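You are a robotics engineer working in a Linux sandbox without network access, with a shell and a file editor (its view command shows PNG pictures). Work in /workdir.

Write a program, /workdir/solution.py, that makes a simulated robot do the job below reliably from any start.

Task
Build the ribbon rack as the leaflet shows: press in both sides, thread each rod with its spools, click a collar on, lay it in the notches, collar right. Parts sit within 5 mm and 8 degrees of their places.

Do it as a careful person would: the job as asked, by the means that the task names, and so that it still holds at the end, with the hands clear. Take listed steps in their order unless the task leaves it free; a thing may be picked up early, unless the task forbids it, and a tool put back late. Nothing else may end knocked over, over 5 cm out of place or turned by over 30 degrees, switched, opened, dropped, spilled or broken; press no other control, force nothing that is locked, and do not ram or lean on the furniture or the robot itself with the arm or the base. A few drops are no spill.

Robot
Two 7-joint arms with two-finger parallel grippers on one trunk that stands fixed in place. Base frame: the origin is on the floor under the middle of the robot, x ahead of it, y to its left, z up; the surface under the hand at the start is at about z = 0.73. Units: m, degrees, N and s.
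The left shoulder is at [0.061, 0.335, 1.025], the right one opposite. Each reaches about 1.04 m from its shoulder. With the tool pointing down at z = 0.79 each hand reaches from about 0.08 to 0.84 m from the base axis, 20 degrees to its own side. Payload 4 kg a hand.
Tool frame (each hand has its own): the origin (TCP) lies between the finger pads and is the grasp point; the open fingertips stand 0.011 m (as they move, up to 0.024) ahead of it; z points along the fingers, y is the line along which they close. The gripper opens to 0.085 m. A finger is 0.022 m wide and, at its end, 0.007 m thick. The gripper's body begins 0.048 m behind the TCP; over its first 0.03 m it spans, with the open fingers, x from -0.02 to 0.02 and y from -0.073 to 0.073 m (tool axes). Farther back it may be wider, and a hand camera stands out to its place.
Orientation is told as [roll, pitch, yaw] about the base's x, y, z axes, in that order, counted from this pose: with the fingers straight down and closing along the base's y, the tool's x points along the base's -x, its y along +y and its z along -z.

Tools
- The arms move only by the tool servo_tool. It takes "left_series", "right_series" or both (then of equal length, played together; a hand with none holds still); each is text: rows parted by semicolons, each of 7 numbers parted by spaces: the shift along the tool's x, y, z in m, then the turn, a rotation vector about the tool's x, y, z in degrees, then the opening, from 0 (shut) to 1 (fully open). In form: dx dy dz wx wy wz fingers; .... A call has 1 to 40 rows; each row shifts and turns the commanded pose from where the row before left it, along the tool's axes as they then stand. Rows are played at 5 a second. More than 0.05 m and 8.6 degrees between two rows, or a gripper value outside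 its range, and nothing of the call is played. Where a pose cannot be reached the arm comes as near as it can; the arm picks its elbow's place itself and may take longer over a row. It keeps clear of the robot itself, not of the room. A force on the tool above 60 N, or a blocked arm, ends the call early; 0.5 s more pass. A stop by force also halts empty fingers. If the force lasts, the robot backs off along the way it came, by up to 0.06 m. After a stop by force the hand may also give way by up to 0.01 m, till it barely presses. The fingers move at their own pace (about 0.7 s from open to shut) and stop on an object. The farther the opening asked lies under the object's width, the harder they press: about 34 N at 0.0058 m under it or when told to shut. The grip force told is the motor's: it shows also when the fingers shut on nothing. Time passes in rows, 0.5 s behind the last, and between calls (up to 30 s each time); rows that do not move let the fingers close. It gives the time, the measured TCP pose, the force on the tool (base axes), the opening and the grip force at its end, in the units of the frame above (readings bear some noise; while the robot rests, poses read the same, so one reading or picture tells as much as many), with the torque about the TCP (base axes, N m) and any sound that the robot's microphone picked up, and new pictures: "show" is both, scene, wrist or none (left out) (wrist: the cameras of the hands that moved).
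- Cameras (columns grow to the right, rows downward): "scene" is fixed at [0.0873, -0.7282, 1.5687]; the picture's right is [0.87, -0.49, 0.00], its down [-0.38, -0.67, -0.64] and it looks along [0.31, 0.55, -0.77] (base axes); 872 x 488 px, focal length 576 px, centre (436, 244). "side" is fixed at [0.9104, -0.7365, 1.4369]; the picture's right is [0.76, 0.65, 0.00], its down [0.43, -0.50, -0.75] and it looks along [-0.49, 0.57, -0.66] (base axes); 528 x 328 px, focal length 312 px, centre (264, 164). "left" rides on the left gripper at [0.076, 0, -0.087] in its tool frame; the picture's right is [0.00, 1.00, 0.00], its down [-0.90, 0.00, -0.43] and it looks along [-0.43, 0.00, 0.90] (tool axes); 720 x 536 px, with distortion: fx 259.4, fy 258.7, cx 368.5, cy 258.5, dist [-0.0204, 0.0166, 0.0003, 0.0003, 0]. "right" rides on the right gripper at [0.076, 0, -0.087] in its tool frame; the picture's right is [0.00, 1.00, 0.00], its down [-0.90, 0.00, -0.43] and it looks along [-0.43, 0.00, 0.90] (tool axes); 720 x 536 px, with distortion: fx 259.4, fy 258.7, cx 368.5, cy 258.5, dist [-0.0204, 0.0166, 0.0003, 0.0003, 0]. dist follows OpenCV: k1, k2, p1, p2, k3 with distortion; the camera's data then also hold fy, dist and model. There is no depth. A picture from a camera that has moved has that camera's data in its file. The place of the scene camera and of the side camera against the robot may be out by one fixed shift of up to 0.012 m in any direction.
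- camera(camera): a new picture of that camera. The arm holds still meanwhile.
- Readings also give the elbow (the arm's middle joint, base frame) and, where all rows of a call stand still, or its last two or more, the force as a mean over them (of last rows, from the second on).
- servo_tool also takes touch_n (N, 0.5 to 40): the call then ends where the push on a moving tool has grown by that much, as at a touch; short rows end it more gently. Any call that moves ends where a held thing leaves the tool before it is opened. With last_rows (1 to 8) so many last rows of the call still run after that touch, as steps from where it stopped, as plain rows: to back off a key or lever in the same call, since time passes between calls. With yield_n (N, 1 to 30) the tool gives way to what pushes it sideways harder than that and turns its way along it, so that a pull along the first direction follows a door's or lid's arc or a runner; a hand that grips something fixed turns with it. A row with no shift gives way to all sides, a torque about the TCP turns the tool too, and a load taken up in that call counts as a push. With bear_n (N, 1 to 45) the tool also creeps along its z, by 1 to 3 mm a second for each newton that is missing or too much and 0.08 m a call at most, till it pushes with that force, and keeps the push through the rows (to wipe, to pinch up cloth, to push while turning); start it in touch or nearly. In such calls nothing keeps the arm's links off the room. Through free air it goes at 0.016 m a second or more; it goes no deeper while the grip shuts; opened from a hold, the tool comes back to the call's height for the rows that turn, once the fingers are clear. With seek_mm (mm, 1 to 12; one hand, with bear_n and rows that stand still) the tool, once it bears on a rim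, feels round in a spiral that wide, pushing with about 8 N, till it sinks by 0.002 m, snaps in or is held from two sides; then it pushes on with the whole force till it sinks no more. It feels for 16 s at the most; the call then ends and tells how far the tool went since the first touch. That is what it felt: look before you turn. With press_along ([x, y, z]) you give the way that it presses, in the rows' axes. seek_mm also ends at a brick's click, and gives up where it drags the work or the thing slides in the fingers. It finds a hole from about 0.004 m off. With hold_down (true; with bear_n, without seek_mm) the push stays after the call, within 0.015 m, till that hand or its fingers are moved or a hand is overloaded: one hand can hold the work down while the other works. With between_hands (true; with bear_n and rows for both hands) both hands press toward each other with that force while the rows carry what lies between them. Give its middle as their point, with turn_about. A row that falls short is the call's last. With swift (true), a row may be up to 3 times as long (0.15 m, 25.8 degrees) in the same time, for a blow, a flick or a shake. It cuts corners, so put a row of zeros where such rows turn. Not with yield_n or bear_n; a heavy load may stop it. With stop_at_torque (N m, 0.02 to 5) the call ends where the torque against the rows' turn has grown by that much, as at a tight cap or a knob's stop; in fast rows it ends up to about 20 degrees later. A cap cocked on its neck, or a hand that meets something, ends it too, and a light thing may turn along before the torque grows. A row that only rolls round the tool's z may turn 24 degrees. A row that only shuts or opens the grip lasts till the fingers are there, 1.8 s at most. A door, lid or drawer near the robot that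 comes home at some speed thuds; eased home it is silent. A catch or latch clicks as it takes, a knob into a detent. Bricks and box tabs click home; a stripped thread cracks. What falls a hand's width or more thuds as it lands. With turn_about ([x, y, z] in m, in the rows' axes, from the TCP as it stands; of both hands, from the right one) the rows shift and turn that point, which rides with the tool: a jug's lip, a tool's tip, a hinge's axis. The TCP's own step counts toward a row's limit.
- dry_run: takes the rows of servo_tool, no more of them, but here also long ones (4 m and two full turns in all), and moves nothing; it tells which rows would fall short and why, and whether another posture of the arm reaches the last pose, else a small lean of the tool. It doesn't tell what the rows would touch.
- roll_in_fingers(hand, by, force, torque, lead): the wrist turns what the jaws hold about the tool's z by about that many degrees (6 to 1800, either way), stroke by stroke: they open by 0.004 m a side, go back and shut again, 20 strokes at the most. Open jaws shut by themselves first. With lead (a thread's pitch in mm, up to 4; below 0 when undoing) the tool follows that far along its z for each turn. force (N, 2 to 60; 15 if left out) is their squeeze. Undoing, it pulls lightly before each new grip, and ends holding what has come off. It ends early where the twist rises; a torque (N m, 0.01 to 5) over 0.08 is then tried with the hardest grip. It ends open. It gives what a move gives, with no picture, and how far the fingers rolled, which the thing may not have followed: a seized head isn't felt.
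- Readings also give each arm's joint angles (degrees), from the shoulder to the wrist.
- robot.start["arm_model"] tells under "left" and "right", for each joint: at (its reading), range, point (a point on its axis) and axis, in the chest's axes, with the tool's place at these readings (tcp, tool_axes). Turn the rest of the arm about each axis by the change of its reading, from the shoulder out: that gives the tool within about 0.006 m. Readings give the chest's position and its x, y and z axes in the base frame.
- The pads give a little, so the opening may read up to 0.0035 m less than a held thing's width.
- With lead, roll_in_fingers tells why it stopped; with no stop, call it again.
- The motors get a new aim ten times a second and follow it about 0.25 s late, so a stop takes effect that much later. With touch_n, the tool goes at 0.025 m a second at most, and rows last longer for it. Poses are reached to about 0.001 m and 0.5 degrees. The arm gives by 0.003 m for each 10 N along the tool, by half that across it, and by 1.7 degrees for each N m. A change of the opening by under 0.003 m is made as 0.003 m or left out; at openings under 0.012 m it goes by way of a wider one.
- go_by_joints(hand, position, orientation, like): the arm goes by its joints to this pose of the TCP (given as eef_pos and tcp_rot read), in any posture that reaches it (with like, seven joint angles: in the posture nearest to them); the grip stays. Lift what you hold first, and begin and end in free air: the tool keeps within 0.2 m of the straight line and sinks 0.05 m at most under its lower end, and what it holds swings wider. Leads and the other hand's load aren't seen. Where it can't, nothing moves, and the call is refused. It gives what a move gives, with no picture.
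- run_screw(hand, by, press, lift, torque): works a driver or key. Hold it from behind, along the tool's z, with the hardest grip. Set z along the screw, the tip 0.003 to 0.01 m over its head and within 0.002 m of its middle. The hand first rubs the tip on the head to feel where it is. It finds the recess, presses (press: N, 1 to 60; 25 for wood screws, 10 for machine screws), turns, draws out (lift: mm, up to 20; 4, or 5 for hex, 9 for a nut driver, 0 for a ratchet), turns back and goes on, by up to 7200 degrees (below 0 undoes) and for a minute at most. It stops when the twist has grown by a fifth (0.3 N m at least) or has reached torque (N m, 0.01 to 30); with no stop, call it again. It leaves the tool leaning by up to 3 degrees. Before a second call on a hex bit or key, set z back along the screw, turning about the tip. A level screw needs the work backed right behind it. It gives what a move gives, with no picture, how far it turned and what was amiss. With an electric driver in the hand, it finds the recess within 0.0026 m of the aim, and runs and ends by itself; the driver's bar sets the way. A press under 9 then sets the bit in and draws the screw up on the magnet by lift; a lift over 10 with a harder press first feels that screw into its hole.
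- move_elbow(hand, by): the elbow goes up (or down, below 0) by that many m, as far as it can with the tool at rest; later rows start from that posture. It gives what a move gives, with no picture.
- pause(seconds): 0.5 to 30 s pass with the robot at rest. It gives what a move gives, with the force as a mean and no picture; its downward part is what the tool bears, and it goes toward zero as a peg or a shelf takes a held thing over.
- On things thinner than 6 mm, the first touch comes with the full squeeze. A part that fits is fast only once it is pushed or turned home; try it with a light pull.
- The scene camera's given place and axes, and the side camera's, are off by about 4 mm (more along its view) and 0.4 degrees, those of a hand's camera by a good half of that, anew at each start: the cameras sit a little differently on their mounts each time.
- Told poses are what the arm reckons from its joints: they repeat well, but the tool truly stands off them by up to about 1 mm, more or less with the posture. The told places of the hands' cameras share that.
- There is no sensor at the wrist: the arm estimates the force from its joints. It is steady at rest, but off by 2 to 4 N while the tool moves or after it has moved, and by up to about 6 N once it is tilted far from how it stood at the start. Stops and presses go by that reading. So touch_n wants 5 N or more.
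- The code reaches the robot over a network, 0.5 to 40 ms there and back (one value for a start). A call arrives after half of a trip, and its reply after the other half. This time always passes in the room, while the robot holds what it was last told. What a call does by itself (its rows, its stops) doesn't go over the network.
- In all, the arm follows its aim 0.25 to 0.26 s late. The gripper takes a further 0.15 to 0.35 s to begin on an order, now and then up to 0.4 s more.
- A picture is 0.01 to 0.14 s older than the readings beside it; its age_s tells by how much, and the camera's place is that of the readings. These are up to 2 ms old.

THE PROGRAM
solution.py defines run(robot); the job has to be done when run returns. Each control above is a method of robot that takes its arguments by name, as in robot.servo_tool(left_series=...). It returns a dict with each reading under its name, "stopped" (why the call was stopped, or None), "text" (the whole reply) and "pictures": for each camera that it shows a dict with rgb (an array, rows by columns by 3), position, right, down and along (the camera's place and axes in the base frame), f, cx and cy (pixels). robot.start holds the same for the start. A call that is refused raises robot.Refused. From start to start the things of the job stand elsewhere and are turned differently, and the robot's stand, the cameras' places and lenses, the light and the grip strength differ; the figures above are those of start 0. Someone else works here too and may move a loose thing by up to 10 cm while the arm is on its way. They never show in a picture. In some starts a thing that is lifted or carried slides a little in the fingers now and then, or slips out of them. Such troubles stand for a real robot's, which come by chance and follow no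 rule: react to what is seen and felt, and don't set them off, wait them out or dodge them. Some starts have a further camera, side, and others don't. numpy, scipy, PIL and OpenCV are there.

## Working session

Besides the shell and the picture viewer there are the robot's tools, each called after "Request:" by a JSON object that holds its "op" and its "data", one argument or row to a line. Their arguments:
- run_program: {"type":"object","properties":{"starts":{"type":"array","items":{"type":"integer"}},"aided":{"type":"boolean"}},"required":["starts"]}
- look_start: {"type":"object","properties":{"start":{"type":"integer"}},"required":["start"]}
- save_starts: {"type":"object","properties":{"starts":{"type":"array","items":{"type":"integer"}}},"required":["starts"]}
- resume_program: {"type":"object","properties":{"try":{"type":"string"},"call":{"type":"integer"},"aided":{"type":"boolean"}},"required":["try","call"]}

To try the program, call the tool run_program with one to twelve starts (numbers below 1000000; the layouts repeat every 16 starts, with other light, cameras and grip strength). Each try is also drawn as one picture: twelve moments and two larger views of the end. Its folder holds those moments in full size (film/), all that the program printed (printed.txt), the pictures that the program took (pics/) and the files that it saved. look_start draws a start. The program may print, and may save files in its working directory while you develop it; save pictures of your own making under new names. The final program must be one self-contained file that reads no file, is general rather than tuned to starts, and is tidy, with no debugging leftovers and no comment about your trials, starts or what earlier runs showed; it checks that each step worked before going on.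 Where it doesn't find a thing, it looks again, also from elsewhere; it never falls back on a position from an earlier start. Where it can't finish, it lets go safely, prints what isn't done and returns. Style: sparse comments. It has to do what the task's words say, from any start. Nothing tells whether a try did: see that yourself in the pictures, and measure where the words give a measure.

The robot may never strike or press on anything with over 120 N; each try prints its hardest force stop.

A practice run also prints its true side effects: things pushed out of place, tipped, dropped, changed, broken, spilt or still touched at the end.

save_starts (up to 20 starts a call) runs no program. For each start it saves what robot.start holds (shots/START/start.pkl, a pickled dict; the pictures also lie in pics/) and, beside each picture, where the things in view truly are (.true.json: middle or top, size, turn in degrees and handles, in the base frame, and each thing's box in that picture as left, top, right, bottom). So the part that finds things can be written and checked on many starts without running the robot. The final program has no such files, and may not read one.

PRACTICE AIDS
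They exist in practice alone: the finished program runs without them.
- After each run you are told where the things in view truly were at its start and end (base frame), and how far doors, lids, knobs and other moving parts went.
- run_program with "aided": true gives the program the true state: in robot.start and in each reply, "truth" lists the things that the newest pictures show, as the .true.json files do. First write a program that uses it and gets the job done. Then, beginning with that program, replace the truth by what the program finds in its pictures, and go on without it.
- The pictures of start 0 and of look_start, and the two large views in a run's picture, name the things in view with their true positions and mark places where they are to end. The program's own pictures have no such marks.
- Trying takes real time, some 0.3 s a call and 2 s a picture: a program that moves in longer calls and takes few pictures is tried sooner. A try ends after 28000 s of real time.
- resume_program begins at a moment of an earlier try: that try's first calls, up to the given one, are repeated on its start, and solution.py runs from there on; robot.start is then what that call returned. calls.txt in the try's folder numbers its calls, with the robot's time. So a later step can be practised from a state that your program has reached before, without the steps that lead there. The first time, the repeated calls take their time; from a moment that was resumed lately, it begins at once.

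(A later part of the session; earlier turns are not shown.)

```bash
cd /workdir; ls; wc -l src/*.py; cat src/60_job.py
```

```text
__pycache__
dev
lib0.py
mk.sh
mont.py
pics
runs
shots
solution.py
src
start0
v
   231 src/00_head.py
   164 src/10_arm.py
   320 src/20_parts.py
   357 src/30_vision.py
   322 src/40_scene.py
   244 src/50_plan.py
   523 src/60_job.py
  2161 total


# ---------------------------------------------------------------- looking, taking and placing

CLEAR_HEIGHT = 1.03

# Where the cameras go and what they look at, in mm from the foot of the base.
LEAFLET_VIEW = (-20, -90, 330), (160, -110, 30)
VIEWS = {"right": [((70, -260, 330), (-10, -300, 0)), ((-150, -230, 330), (-20, -220, 0)),
                   ((-190, 60, 300), (0, 130, 20)), ((30, -20, 320), (0, 160, 20))],
         "left": [((-170, 220, 310), (0, 200, 20)), ((-40, 390, 320), (0, 330, 0)), ((10, 340, 310), (0, 120, 20)),
                  ((130, 170, 350), (20, 160, 20))]}
ROUND_VIEWS = [(-120, 0, 270), (-40, 90, 280), (0, 0, 290), (80, 0, 300), (-40, -90, 280)]


class Hands:
    def __init__(self, robot):
        self.robot, self.scene = robot, Scene()
        self.arms = {name: Arm(robot, name) for name in ("left", "right")}
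        self.active = self.aimed = None
        self.random = np.random.default_rng(0)

    @property
    def holder(self):
        return next((arm for arm in self.arms.values() if arm.held), None)

    def obstacles(self, *but):
        if not self.scene.kit:
            return [box((200, 1200), (-1000, 1000), (700, 900))]
        return self.scene.surroundings(*but)

    def check(self, arm, stopped=None):
        """Raises if the load is gone or the move was stopped."""
        if arm.held and arm.gap < arm.width - 6 * MM:
            part, arm.held = arm.held, None
            part.pose = arm.pose @ arm.hold
            part.lose()
            raise Trouble(f"the {part} slipped out of the fingers")
        if arm.held:
            arm.held.pose = arm.pose @ arm.hold
        if stopped:
            raise Trouble(f"the {arm.name} arm was stopped")

    def park(self, arm):
        aside = np.copysign(0.3, arm.shoulder[1])
        self.go(arm, Pose(arm.shoulder + [0.4, aside, -0.02], leaning(180, 5)), arm.opening)

    def travel(self, arm, goal, opening=None):
        for other in self.arms.values():
            if other is not arm and self.active is not arm:
                self.park(other)
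        self.active = arm
        self.go(arm, goal, opening or arm.opening)

    def go(self, arm, goal, opening):
        if not self.follow_route(arm, goal, opening):
            self.unwind(arm, goal)
            self.follow_route(arm, goal, opening)
        if norm(arm.pose.p - goal.p) > 0.01:
            raise OutOfReach(f"the {arm.name} arm fell short")

    def follow_route(self, arm, goal, opening):
        """Goes by the first route that the arm can keep to. Returns whether there is one."""
        beads, obstacles = arm.beads() if arm.held else arm.beads(opening), self.obstacles(arm.held)
        for bulge in (0, 0.6, 1.1):
            path = route(arm, goal, bulge, beads, obstacles)
            if opening != arm.opening and path[0].p[2] > arm.pose.p[2] + 5 * MM:
                self.check(arm, arm.move(path[0]))
            arm.opening = opening
            if arm.reaches(path):
                self.check(arm, arm.move(*path, speed=0.1 if arm.held else 0.2))
                return True
        return False

    def unwind(self, arm, goal):
        """Rises clear of the kit and swings into the plain posture, over the goal if it can."""
        raised = lambda pose: arm.drawn_in(pose.shifted(max(CLEAR_HEIGHT - pose.p[2], 0) * UP))
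        self.check(arm, arm.move(arm.pose.shifted(0.03 * UP), raised(arm.pose), speed=0.1))
        ahead = Pose([*arm.shoulder[:2] + 0.45 * unit(arm.pose.p - arm.shoulder)[:2], CLEAR_HEIGHT], leaning(180, 0))
        for pose in (raised(goal), arm.pose, ahead, ahead @ spun(UP, 90), ahead @ spun(UP, -90)):
            if arm.pose.p[2] > CLEAR_HEIGHT - 0.08 and arm.strain([pose])[0] < 1 and not arm.swing_to(pose):
                break
        self.check(arm)

    def shoot(self, arm):
        shot = Shot(self.robot.camera(camera=arm.name)["pictures"][arm.name], arm)
        arm.bias += arm.pose.twist_to(shot.tool)
        return shot

    def view(self, arm, eye, target, stray=0.0):
        eye = eye + stray * self.random.uniform(-1, 1, 3) * [1, 1, 0.4]
        with contextlib.suppress(OutOfReach):
            self.travel(arm, viewpoint(arm, eye, target, self.obstacles()), FULL_GAP)
        return self.shoot(arm)

    def tour(self, stray):
        arms = sorted(self.arms.values(), key=lambda arm: arm is not self.active)
        return [self.view(arm, *self.scene.kit @ mm(*view), stray) for arm in arms for view in VIEWS[arm.name]]

    def look_round(self, place, stray):
        """Pictures of a place on the mat from above and from four sides."""
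        place = self.scene.kit.local(place) * [1, 1, 0] + stray * self.random.uniform(-1, 1, 3) * [1, 1, 0]
        arm = self.arms["left" if (self.scene.kit @ place)[1] > 0 else "right"]
        return [self.view(arm, *self.scene.kit @ (place + mm(eye, (0, 0, 20))), stray / 3) for eye in ROUND_VIEWS]

    def confirm(self, arm, part, slide):
        """Measures the part from where the hand is. Raises if it is in view but not there."""
        support = self.scene.fit(part, [self.shoot(arm)], slide)
        if support is not None and support < part.sure:
            raise Trouble(f"the {part} is not where it should be")

    def plan(self, part, goals):
        plans = [plan_grasp(self.scene, arm, part, goals) for arm in self.arms.values()]
        return cheapest(plan._replace(cost=plan.cost + 0.15 * (plan.arm is not self.active)) for plan in plans)

    def plan_from(self, part, pose, goals):
        true_pose, part.pose = part.pose, pose
        plan = self.plan(part, goals)
        part.pose = true_pose
        return plan

    def plan_carry(self, part, goals):
        """A plan to the goals or, if they are awkward to reach from here, to a spot from which they are not."""
        plan = self.plan(part, goals)._replace(direct=True)
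        if plan.cost > (4.2 if not isinstance(part, Rod) else 6 if part.fastened else 2.8):
            spots = free_spots(self.scene, part, 30 if isinstance(part, Side) else 6)
            spots = [(cost + self.plan_from(part, pose, goals).cost / 2, pose) for cost, pose in spots]
            plan = cheapest([plan, self.plan(part, spots)])
        in_the_way = self.scene.is_on_base(part) and not isinstance(part, Rod)
        return plan._replace(cost=plan.cost + 1.5 * self.scene.is_pinned(part) - 5 * in_the_way)

    def take(self, plan):
        """Picks the part up and lifts it clear. Returns the arm that holds it."""
        arm, part, tool, width, opening = plan.arm, plan.part, plan.tool, plan.width, plan.opening
        if not arm:
            raise Trouble("there is no room to take the next part")
        self.aimed, grasp = tool, part.pose.local(tool.p)
        self.travel(arm, tool.shifted(0.06 * way_in(tool)), max(opening, 0.05))
        self.confirm(arm, part, 6 * MM)
        tool = Pose([*(part.pose @ grasp)[:2], tool.p[2]], tool.R)
        arm.opening = opening
        self.check(arm, arm.move(*(tool.shifted(back * way_in(tool)) for back in (0.06, 0.03)), speed=0.05))
        if arm.move(tool, speed=0.025, touch_n=9) and norm(arm.pose.p - tool.p) < 3 * MM:
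            arm.shift(2.5 * MM * UP)
        if norm(arm.pose.p - tool.p) < 5 * MM:
            arm.set_fingers(width - 8 * MM if isinstance(part, Spool) else 0)
        if not width - 4 * MM < arm.gap < width + 2.5 * MM:
            arm.set_fingers(opening)
            arm.shift(0.06 * way_in(tool))
            raise Trouble(f"the {part} was missed")
        arm.held, arm.width = part, width
        arm.hold = arm.pose.inv @ part.pose
        if isinstance(part, Ring) and arm.hold.axis[2] > 0:
            arm.hold = arm.hold @ spun(AHEAD, 180)
        arm.hold = centred(part, arm.hold, grasp)
        self.check(arm, arm.move(*way_out(arm, self.scene.obstacles(part), 0.05), speed=0.06))
        return arm

    def push_free(self, parts):
        """Pushes one of these parts to where it can be taken, if there is such a place."""
        options = [(*plan_push(self.scene, arm, part, slide), arm, part, slide)
                   for part in parts for slide in slides(self.scene, part) for arm in self.arms.values()]
        for cost, tool, arm, part, slide in sorted(options, key=lambda option: option[0] - 10 * norm(option[-1])):
            there = part.pose.shifted(slide)
            if cost < np.inf and self.plan_from(part, there, [(0, there)]).arm:
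                self.aimed = tool
                self.travel(arm, tool.shifted(0.05 * UP), MM)
                if not arm.move(tool, speed=0.025, touch_n=8):
                    arm.shift(slide, speed=0.025, touch_n=12)
                    part.pose = part.pose.shifted(arm.pose.p - tool.p)
                arm.move(arm.pose.shifted(-0.05 * slide), arm.pose.shifted(0.05 * UP - 0.05 * slide), speed=0.05)
                raise Trouble(f"the {part} had to be pushed free")

    def fetch(self, parts, goals):
        """Returns the arm that holds one of these parts, taking the handiest if none does.
        `goals` gives for a part the places, as (cost, pose), that it is to be brought to."""
        if self.holder and self.holder.held not in parts:
            self.put_away(self.holder)
            raise Trouble("the hand was not free")
        if self.holder:
            return self.holder
        plan = cheapest(self.plan_carry(part, goals(part)) for part in parts)
        if not plan.arm:
            self.push_free(parts)
            near = [ring for ring in self.scene.rings
                    if any(0 < norm(ring.centre - part.centre) < 0.1 for part in parts)]
            plan = cheapest(self.plan(ring, free_spots(self.scene, ring, 6)) for ring in near)
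        if not plan.direct:
            self.put(self.take(plan), [(0, plan.goal)])
            plan = cheapest(self.plan(part, goals(part)) for part in ([plan.part] if plan.part in parts else parts))
        return self.take(plan)

    def measure(self, arm, target):
        """Finds afresh how the load sits in the fingers, and where its target stands."""
        shot, part, fits, usual = self.shoot(arm), arm.held, [], 0
        slips = {Rod: mm(0, -11, 11, -22, 22, -33, 33), Side: mm(0, -6, -12, -19)}.get(type(part), [0])
        for pitch, slip, slide in [(0, 0, 3), *itertools.product((0, -15, 15, -35, 35), slips, [16])]:
            part.pose = shot.tool @ PADS @ spun(LEFT, pitch) @ PADS.inv @ arm.hold.advanced(slip)
            guess = Guess(part, (4, 0.5, 4), (0.3, 4, 0.3), shot.tool.R, (shot.tool @ PADS).p)
            [support], [count] = adjust([guess], [shot], self.scene.parts, slide * MM, (5, 3, 2, 1.5))
            usual = usual or max(count, 1)
            doubt = 0.004 * slide + 0.001 * abs(pitch) + abs(slip) + 0.05 * self.scene.miscoloured(part, [shot])
            fits.append((support * min(count / usual, 1) ** 0.5 - doubt, part.pose))
        support, part.pose = max(fits, key=lambda fit: fit[0])
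        if support > 0.3:
            arm.hold = shot.tool.inv @ part.pose
        self.check(arm)
        if support <= 0.3:
            raise Trouble(f"the {part} cannot be made out in the fingers")
        support = self.scene.fit(target, [shot], 3 * MM) if target else None
        if support is not None and support < 0.35 and not isinstance(target, Block):
            raise Trouble(f"the {target} is not where it should be")

    def aim(self, arm, goal):
        """The nearest tool pose that has the load at the goal."""
        now = arm.pose @ arm.hold
        return Pose(goal.p, goal.R if isinstance(arm.held, Side) else swing(now.axis, goal.axis) @ now.R) @ arm.hold.inv

    def bring(self, arm, goals, hover, target=None):
        """Brings the load to `hover` from one of its goals and lines it up. Returns the tool pose for letting go."""
        part = arm.held
        for _ in range(4):
            _, tool, chosen = plan_release(self.scene, arm, part, arm.pose, arm.hold, arm.width, goals(part))
            if not tool:
                raise Trouble(f"there is no way to put the {part} in its place")
            self.aimed, over = tool, tool.shifted(hover(tool))
            if norm(arm.pose.twist_to(over) * [1, 1, 1, 0.1, 0.1, 0.1]) > 0.03:
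                self.travel(arm, over)
            else:
                self.check(arm, arm.move(over, speed=0.1))
            self.measure(arm, target)
            better = self.aim(arm, goals(part)[chosen][1])
            if norm(tool.twist_to(better) * [1, 1, 1, 0.1, 0.1, 0.1]) < 5 * MM:
                return better
        raise Trouble(f"the {part} could not be lined up")

    def lower(self, arm, tool, entry, slack):
        """Sinks the load to the tool pose, slowly where it enters, and feels round if it lands over `slack` too high.
        A landing well below another one counts as entered, since the load may have slid in the fingers."""
        across, depth = unit(tool.R[:, 1] * [1, 1, 0]), min(entry, 18 * MM)
        cells = sorted(itertools.product(range(-4, 5), range(-2, 3)), key=lambda cell: norm(vec(0.55, 1) * cell))
        misses, landings = list(1.4 * MM * np.array(cells[:23]) @ [np.cross(across, UP), across]), []
        start = entry + 5 * MM
        for miss in misses:
            over = lambda height: tool.shifted(miss + height * UP)
            height = arm.pose.p[2] - tool.p[2]
            self.check(arm, arm.move(over(height), over(min(height, start)), speed=0.06))
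            if not arm.move(over(max(min(height, start) - 11 * MM, 0)), speed=0.012, touch_n=6):
                arm.shift((tool.p[2] - arm.pose.p[2]) * UP, speed=0.025, touch_n=8)
            self.check(arm)
            landings.append(arm.pose.p[2] - tool.p[2])
            if landings[-1] < slack or entry < 0.03 and landings[-1] < max(landings) - 0.7 * depth:
                return
            if entry < 0.03 and min(landings) < landings[-1] - 0.7 * depth:
                misses.insert(len(landings), misses[np.argmin(landings)])
            start = max(start, landings[-1] + 5 * MM)
            self.check(arm, arm.shift((depth + 3 * MM) * UP))
        raise Trouble(f"the {arm.held} does not go in")

    def press(self, arm, travel):
        """Pushes straight down till something snaps home or bears the full push, then takes the push off."""
        rest, floor = arm.force, arm.pose.p[2] - travel
        arm.heard, home = "", False
        for _ in range(45):
            push = arm.force - rest
            home = "snap" in arm.heard or push[2] > 51
            if home or arm.pose.p[2] < floor:
                break
            if arm.shift(-2.5 * MM * UP):
                break
        for _ in range(6):
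            push = arm.force - rest
            if push[2] < 4:
                break
            arm.shift(0.45 * MM * push[2] * UP)
        return home or "snap" in arm.heard

    def let_go(self, arm, pose, rise=0.05):
        part, arm.held = arm.held, None
        arm.set_fingers(slack_gap(part, arm.width))
        part.lose()
        part.pose = pose
        self.check(arm, arm.shift(rise * way_in(arm.pose)))

    def put(self, arm, spots):
        """Sets the load down at one of the spots."""
        part = arm.held
        self.lower(arm, self.bring(arm, lambda _: spots, lambda tool: 0.018 * UP), 0, 0.02)
        self.let_go(arm, min((spot for _, spot in spots), key=lambda spot: norm(spot.p - part.pose.p)))
        self.confirm(arm, part, 4 * MM)

    def insert(self, arm, holder):
        """Stands the load in a block or between rails."""
        part, depth, surveyed = arm.held, holder.DEPTH * MM, holder.pose
        try:
            tool = self.bring(arm, lambda _: [(0, holder.seat)], lambda tool: (depth + 0.018) * UP, holder)
        finally:
            holder.pose = surveyed
        self.lower(arm, tool, depth, 0.6 * depth)
        self.let_go(arm, holder.seat)
        self.confirm(arm, part, 4 * MM)

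    def put_away(self, arm):
        """Frees the hand: stands its load in a holder, or else lays it on the mat."""
        part = arm.held
        for holder in sorted(self.scene.free_holders(part), key=lambda holder: norm(holder.pose.p - arm.pose.p))[:1]:
            with contextlib.suppress(Trouble):
                self.insert(arm, holder)
        if arm.held:
            with contextlib.suppress(Trouble):
                spots = itertools.product(mm(0, 6, 15, 30), free_spots(self.scene, part, 4))
                self.put(arm, [(cost + 150 * lift, spot.shifted(lift * UP)) for lift, (cost, spot) in spots])
        if arm.held:
            with contextlib.suppress(Trouble):
                spot = free_spots(self.scene, part, 1)[0][1]
                self.travel(arm, arm.pose.shifted(spot @ part.CENTRE - part.centre + 0.1 * UP))
            arm.shift((self.scene.kit.p[2] + 0.02 - arm.pose.p[2]) * UP, speed=0.025, touch_n=6)
            self.let_go(arm, None)


# ---------------------------------------------------------------- the job

class Builder(Hands):
    def __init__(self, robot):
        super().__init__(robot)
        self.doubtful, self.checked, self.setbacks = False, False, 0

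    @property
    def stray(self):
        """How far to move off the usual viewpoints."""
        return 0.025 * min(self.setbacks, 3)

    def survey(self):
        self.scene = scene = Scene()
        right, arms = self.arms["right"], list(self.arms.values())
        first = self.view(right, vec(0.55, -0.08, 1.16), vec(0.58, -0.08, 0.75), self.stray)
        calibrate_on_pads(right, [first])
        scene.anchor([first])
        leaflet = self.view(right, *scene.kit @ mm(*LEAFLET_VIEW), self.stray)
        shots = [first, leaflet] + self.tour(self.stray)
        for arm in arms:
            calibrate_on_pads(arm, [shot for shot in shots if shot.arm is arm])
        scene.calibrate(shots, arms, 15 * MM)
        scene.lay_out()
        scene.read_leaflet(leaflet)
        scene.search(shots)
        scene.calibrate(shots, arms)

    def look_again(self):
        scene, shots = self.scene, self.tour(self.stray)
        scene.review(shots)
        scene.search(shots)
        for part in scene.missing[:3]:
            if not part.pose:
                shots = self.look_round(scene.kit.p if part.last_seen is None else part.last_seen, self.stray)
                for shot in shots:
                    scene.register(shot)
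                scene.search(shots)
        if scene.missing:
            raise Trouble("not found: " + ", ".join(map(str, scene.missing)))

    def stand(self, parts):
        """Stands one of these rods or sides in a holder."""
        free = self.scene.free_holders
        goals = lambda part: [(norm(holder.pose.p - part.centre), holder.seat) for holder in free(part)]
        arm = self.fetch(parts, goals)
        chosen = plan_release(self.scene, arm, arm.held, arm.pose, arm.hold, arm.width, goals(arm.held))[2]
        if chosen is None:
            raise Trouble(f"there is no way to stand the {arm.held} up")
        self.insert(arm, free(arm.held)[chosen])

    def press_side(self, place):
        base = self.scene.base
        goals = lambda _: [(0, base.seat(place))]
        arm = self.fetch(self.scene.sides, goals)
        tool = self.bring(arm, goals, lambda tool: 0.024 * UP - 0.35 * Base.SEATS[place].p * LEFT, base)
        self.lower(arm, tool, 10 * MM, 5 * MM)
        if not self.press(arm, 0.034):
            raise Trouble("the side does not snap in")
        self.scene.sides.remove(arm.held)
        base.filled.append(place)
        self.let_go(arm, None)
        self.confirm(arm, base, 3 * MM)

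    def thread(self, rod):
        scene, index = self.scene, len(rod.rings)
        rod.pose = scene.block_of(rod).seat
        rings = [ring for ring in scene.rings if ring.colour == scene.rows[rod.row][index]]
        is_spool = isinstance(rings[0], Spool)
        lifts = mm(4, 12, 22, 35) if is_spool else mm(3, 12)
        goals = lambda ring: [(40 * lift, rod.ring_pose(index, ring).advanced(lift)) for lift in lifts]
        arm = self.fetch(rings, goals)
        ring = arm.held
        entry = lambda tool: rod.tip[2] + ring.HEIGHT / 2 * MM - (tool @ arm.hold).p[2]
        aside = lambda tool: -(ring.RADIUS + 30) * MM * unit(tool.R[:, 0] * [1, 1, 0])
        tool = self.bring(arm, goals, lambda tool: (entry(tool) + 0.012) * UP + aside(tool), rod)
        self.lower(arm, tool, entry(tool), 8 * MM if is_spool else entry(tool) - 5 * MM)
        scene.rings.remove(ring)
        rod.rings.append(ring)
        self.let_go(arm, None, rod.tip[2] + 0.035 - arm.pose.p[2])
        self.confirm(arm, rod, 3 * MM)

    def click_collar(self, rod):
        """Presses the collar home with a fingertip on each side of the rod."""
        gap, options = 15 * MM, []
        top = rod.pose @ mm(0, 0, rod.level(len(rod.rings)))
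        for arm, tilt in itertools.product(self.arms.values(), (0, 10, 20, 30)):
            lowest = Pose(vec(5 * MM * (tilt > 0), 0, -fingertip(gap)))
            tools = [Pose(top, leaning(azimuth, tilt)) @ lowest for azimuth in range(0, 360, 10)]
            costs = rate(self.scene, arm, tools, [gap], self.scene.obstacles(rod), 0.04)
            costs += tilt / 50 + 0.5 * (arm is not self.active) + arm.effort(arm.pose, tools)
            options.append((costs.min(), arm, tools[costs.argmin()]))
        cost, arm, tool = min(options, key=lambda option: option[0])
        if cost == np.inf:
            raise Trouble("the collar is out of reach")
        self.aimed = tool
        self.travel(arm, tool.shifted(0.035 * UP), gap)
        arm.move(tool.shifted(6 * MM * UP), speed=0.025, touch_n=8)
        pressed = self.press(arm, arm.pose.p[2] - tool.p[2] + 5 * MM)
        rod.fastened = pressed and arm.pose.p[2] - tool.p[2] < 5 * MM
        self.check(arm, arm.shift(0.04 * UP))
        if not rod.fastened:
            raise Trouble("the collar does not click on")

    def lay(self, rod):
        """Lowers the rod into its notches; where the fingers lack room, it sinks the last bit by itself."""
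        base = self.scene.base
        goals = lambda _: [(60 * lift, base.notches(rod.row).shifted(lift * UP)) for lift in mm(0, 4, 8, 12)]
        arm = self.fetch([rod], goals)
        entry = lambda tool: base.notches(rod.row).p[2] + 18 * MM - (tool @ arm.hold).p[2]
        tool = self.bring(arm, goals, lambda tool: (entry(tool) + 0.017) * UP, base)
        self.lower(arm, tool, entry(tool), 0.6 * entry(tool))
        self.let_go(arm, base.notches(rod.row))
        self.confirm(arm, rod, 4 * MM)

    def inspect(self):
        """Looks the finished rack over."""
        scene, rack = self.scene, self.scene.base.pose
        shots = [self.view(self.active, rack @ mm(*eye), rack @ mm(0, 0, 50), self.stray)
                 for eye in ((-130, -90, 270), (-130, 90, 270), (20, 0, 310))]
        scene.review(shots)
        if scene.missing or not all(scene.is_laid(rod) and scene.shows_colours(rod, shots) for rod in scene.rods):
            raise Trouble("the rack does not look as it should")
        self.checked = True

    def left_to_do(self):
        scene = self.scene
        tasks = [f"press in the {place} side" for place in Base.SEATS if place not in scene.base.filled]
        for row, name in enumerate(("back", "middle", "front")):
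            rod = next((rod for rod in scene.rods if rod.row == row), Rod())
            tasks += [f"thread the {name} rod"] * (len(rod.rings) < 4) + ["click its collar on"] * (not rod.fastened)
            tasks += [f"lay the {name} rod in its notches"] * (not scene.is_laid(rod))
        return tasks or ["look the rack over"]

    def backlog(self):
        scene = self.scene
        standing = sum(bool(scene.block_of(rod)) for rod in scene.rods)
        return len(self.left_to_do()) + len(scene.rings) - standing / 4 if scene.rows else np.inf

    def step(self):
        """Does the next thing that the state of the kit asks for."""
        scene, load = self.scene, self.holder and self.holder.held
        if not scene.rows:
            return self.survey()
        if not load and (self.doubtful or scene.missing):
            self.doubtful = False
            return self.look_again()
        loose = [rod for rod in scene.rods if not rod.fastened and not scene.block_of(rod)]
        loose += [side for side in scene.sides if not side.upright or side is load and self.holder.width > 20 * MM]
        if loose:
            return self.put_away(self.holder) if load else self.stand(loose)
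        for place in Base.SEATS:
            if place not in scene.base.filled:
                return self.press_side(place)
        for row in range(3):
            rod = min(scene.rods, key=lambda rod: (rod.row != row, rod.row is not None, rod.pose.p[0]))
            rod.row = row
            if len(rod.rings) < len(scene.rows[row]):
                return self.thread(rod)
            if not rod.fastened:
                return self.click_collar(rod)
            if not scene.is_laid(rod) or load is rod:
                return self.lay(rod)
        return self.inspect()

    def work(self):
        """Returns why the job was given up, or None once it is done."""
        least, failed_holding = np.inf, False
        for _ in range(150):
            try:
                if failed_holding and self.setbacks > 1:
                    self.put_away(self.holder)
                self.step()
                failed_holding = False
            except Exception as trouble:
                self.doubtful, failed_holding = True, bool(self.holder)
                self.setbacks += 1
                if self.aimed:
                    self.active.shunned.append(self.aimed)
                    self.aimed = None
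                if self.setbacks > 9:
                    return str(trouble)
            if self.checked:
                return None
            if self.backlog() < least:
                least, self.setbacks = self.backlog(), 0
        return "there is no headway"

    def withdraw(self):
        for arm in self.arms.values():
            with contextlib.suppress(Trouble, self.robot.Refused):
                if arm.held:
                    self.put_away(arm)
            with contextlib.suppress(Trouble, self.robot.Refused):
                self.park(arm)


def run(robot):
    builder = Builder(robot)
    reason = builder.work()
    builder.withdraw()
    if not builder.checked:
        print(f"Given up ({reason}). Still to do: {', '.join(builder.left_to_do())}.")
```

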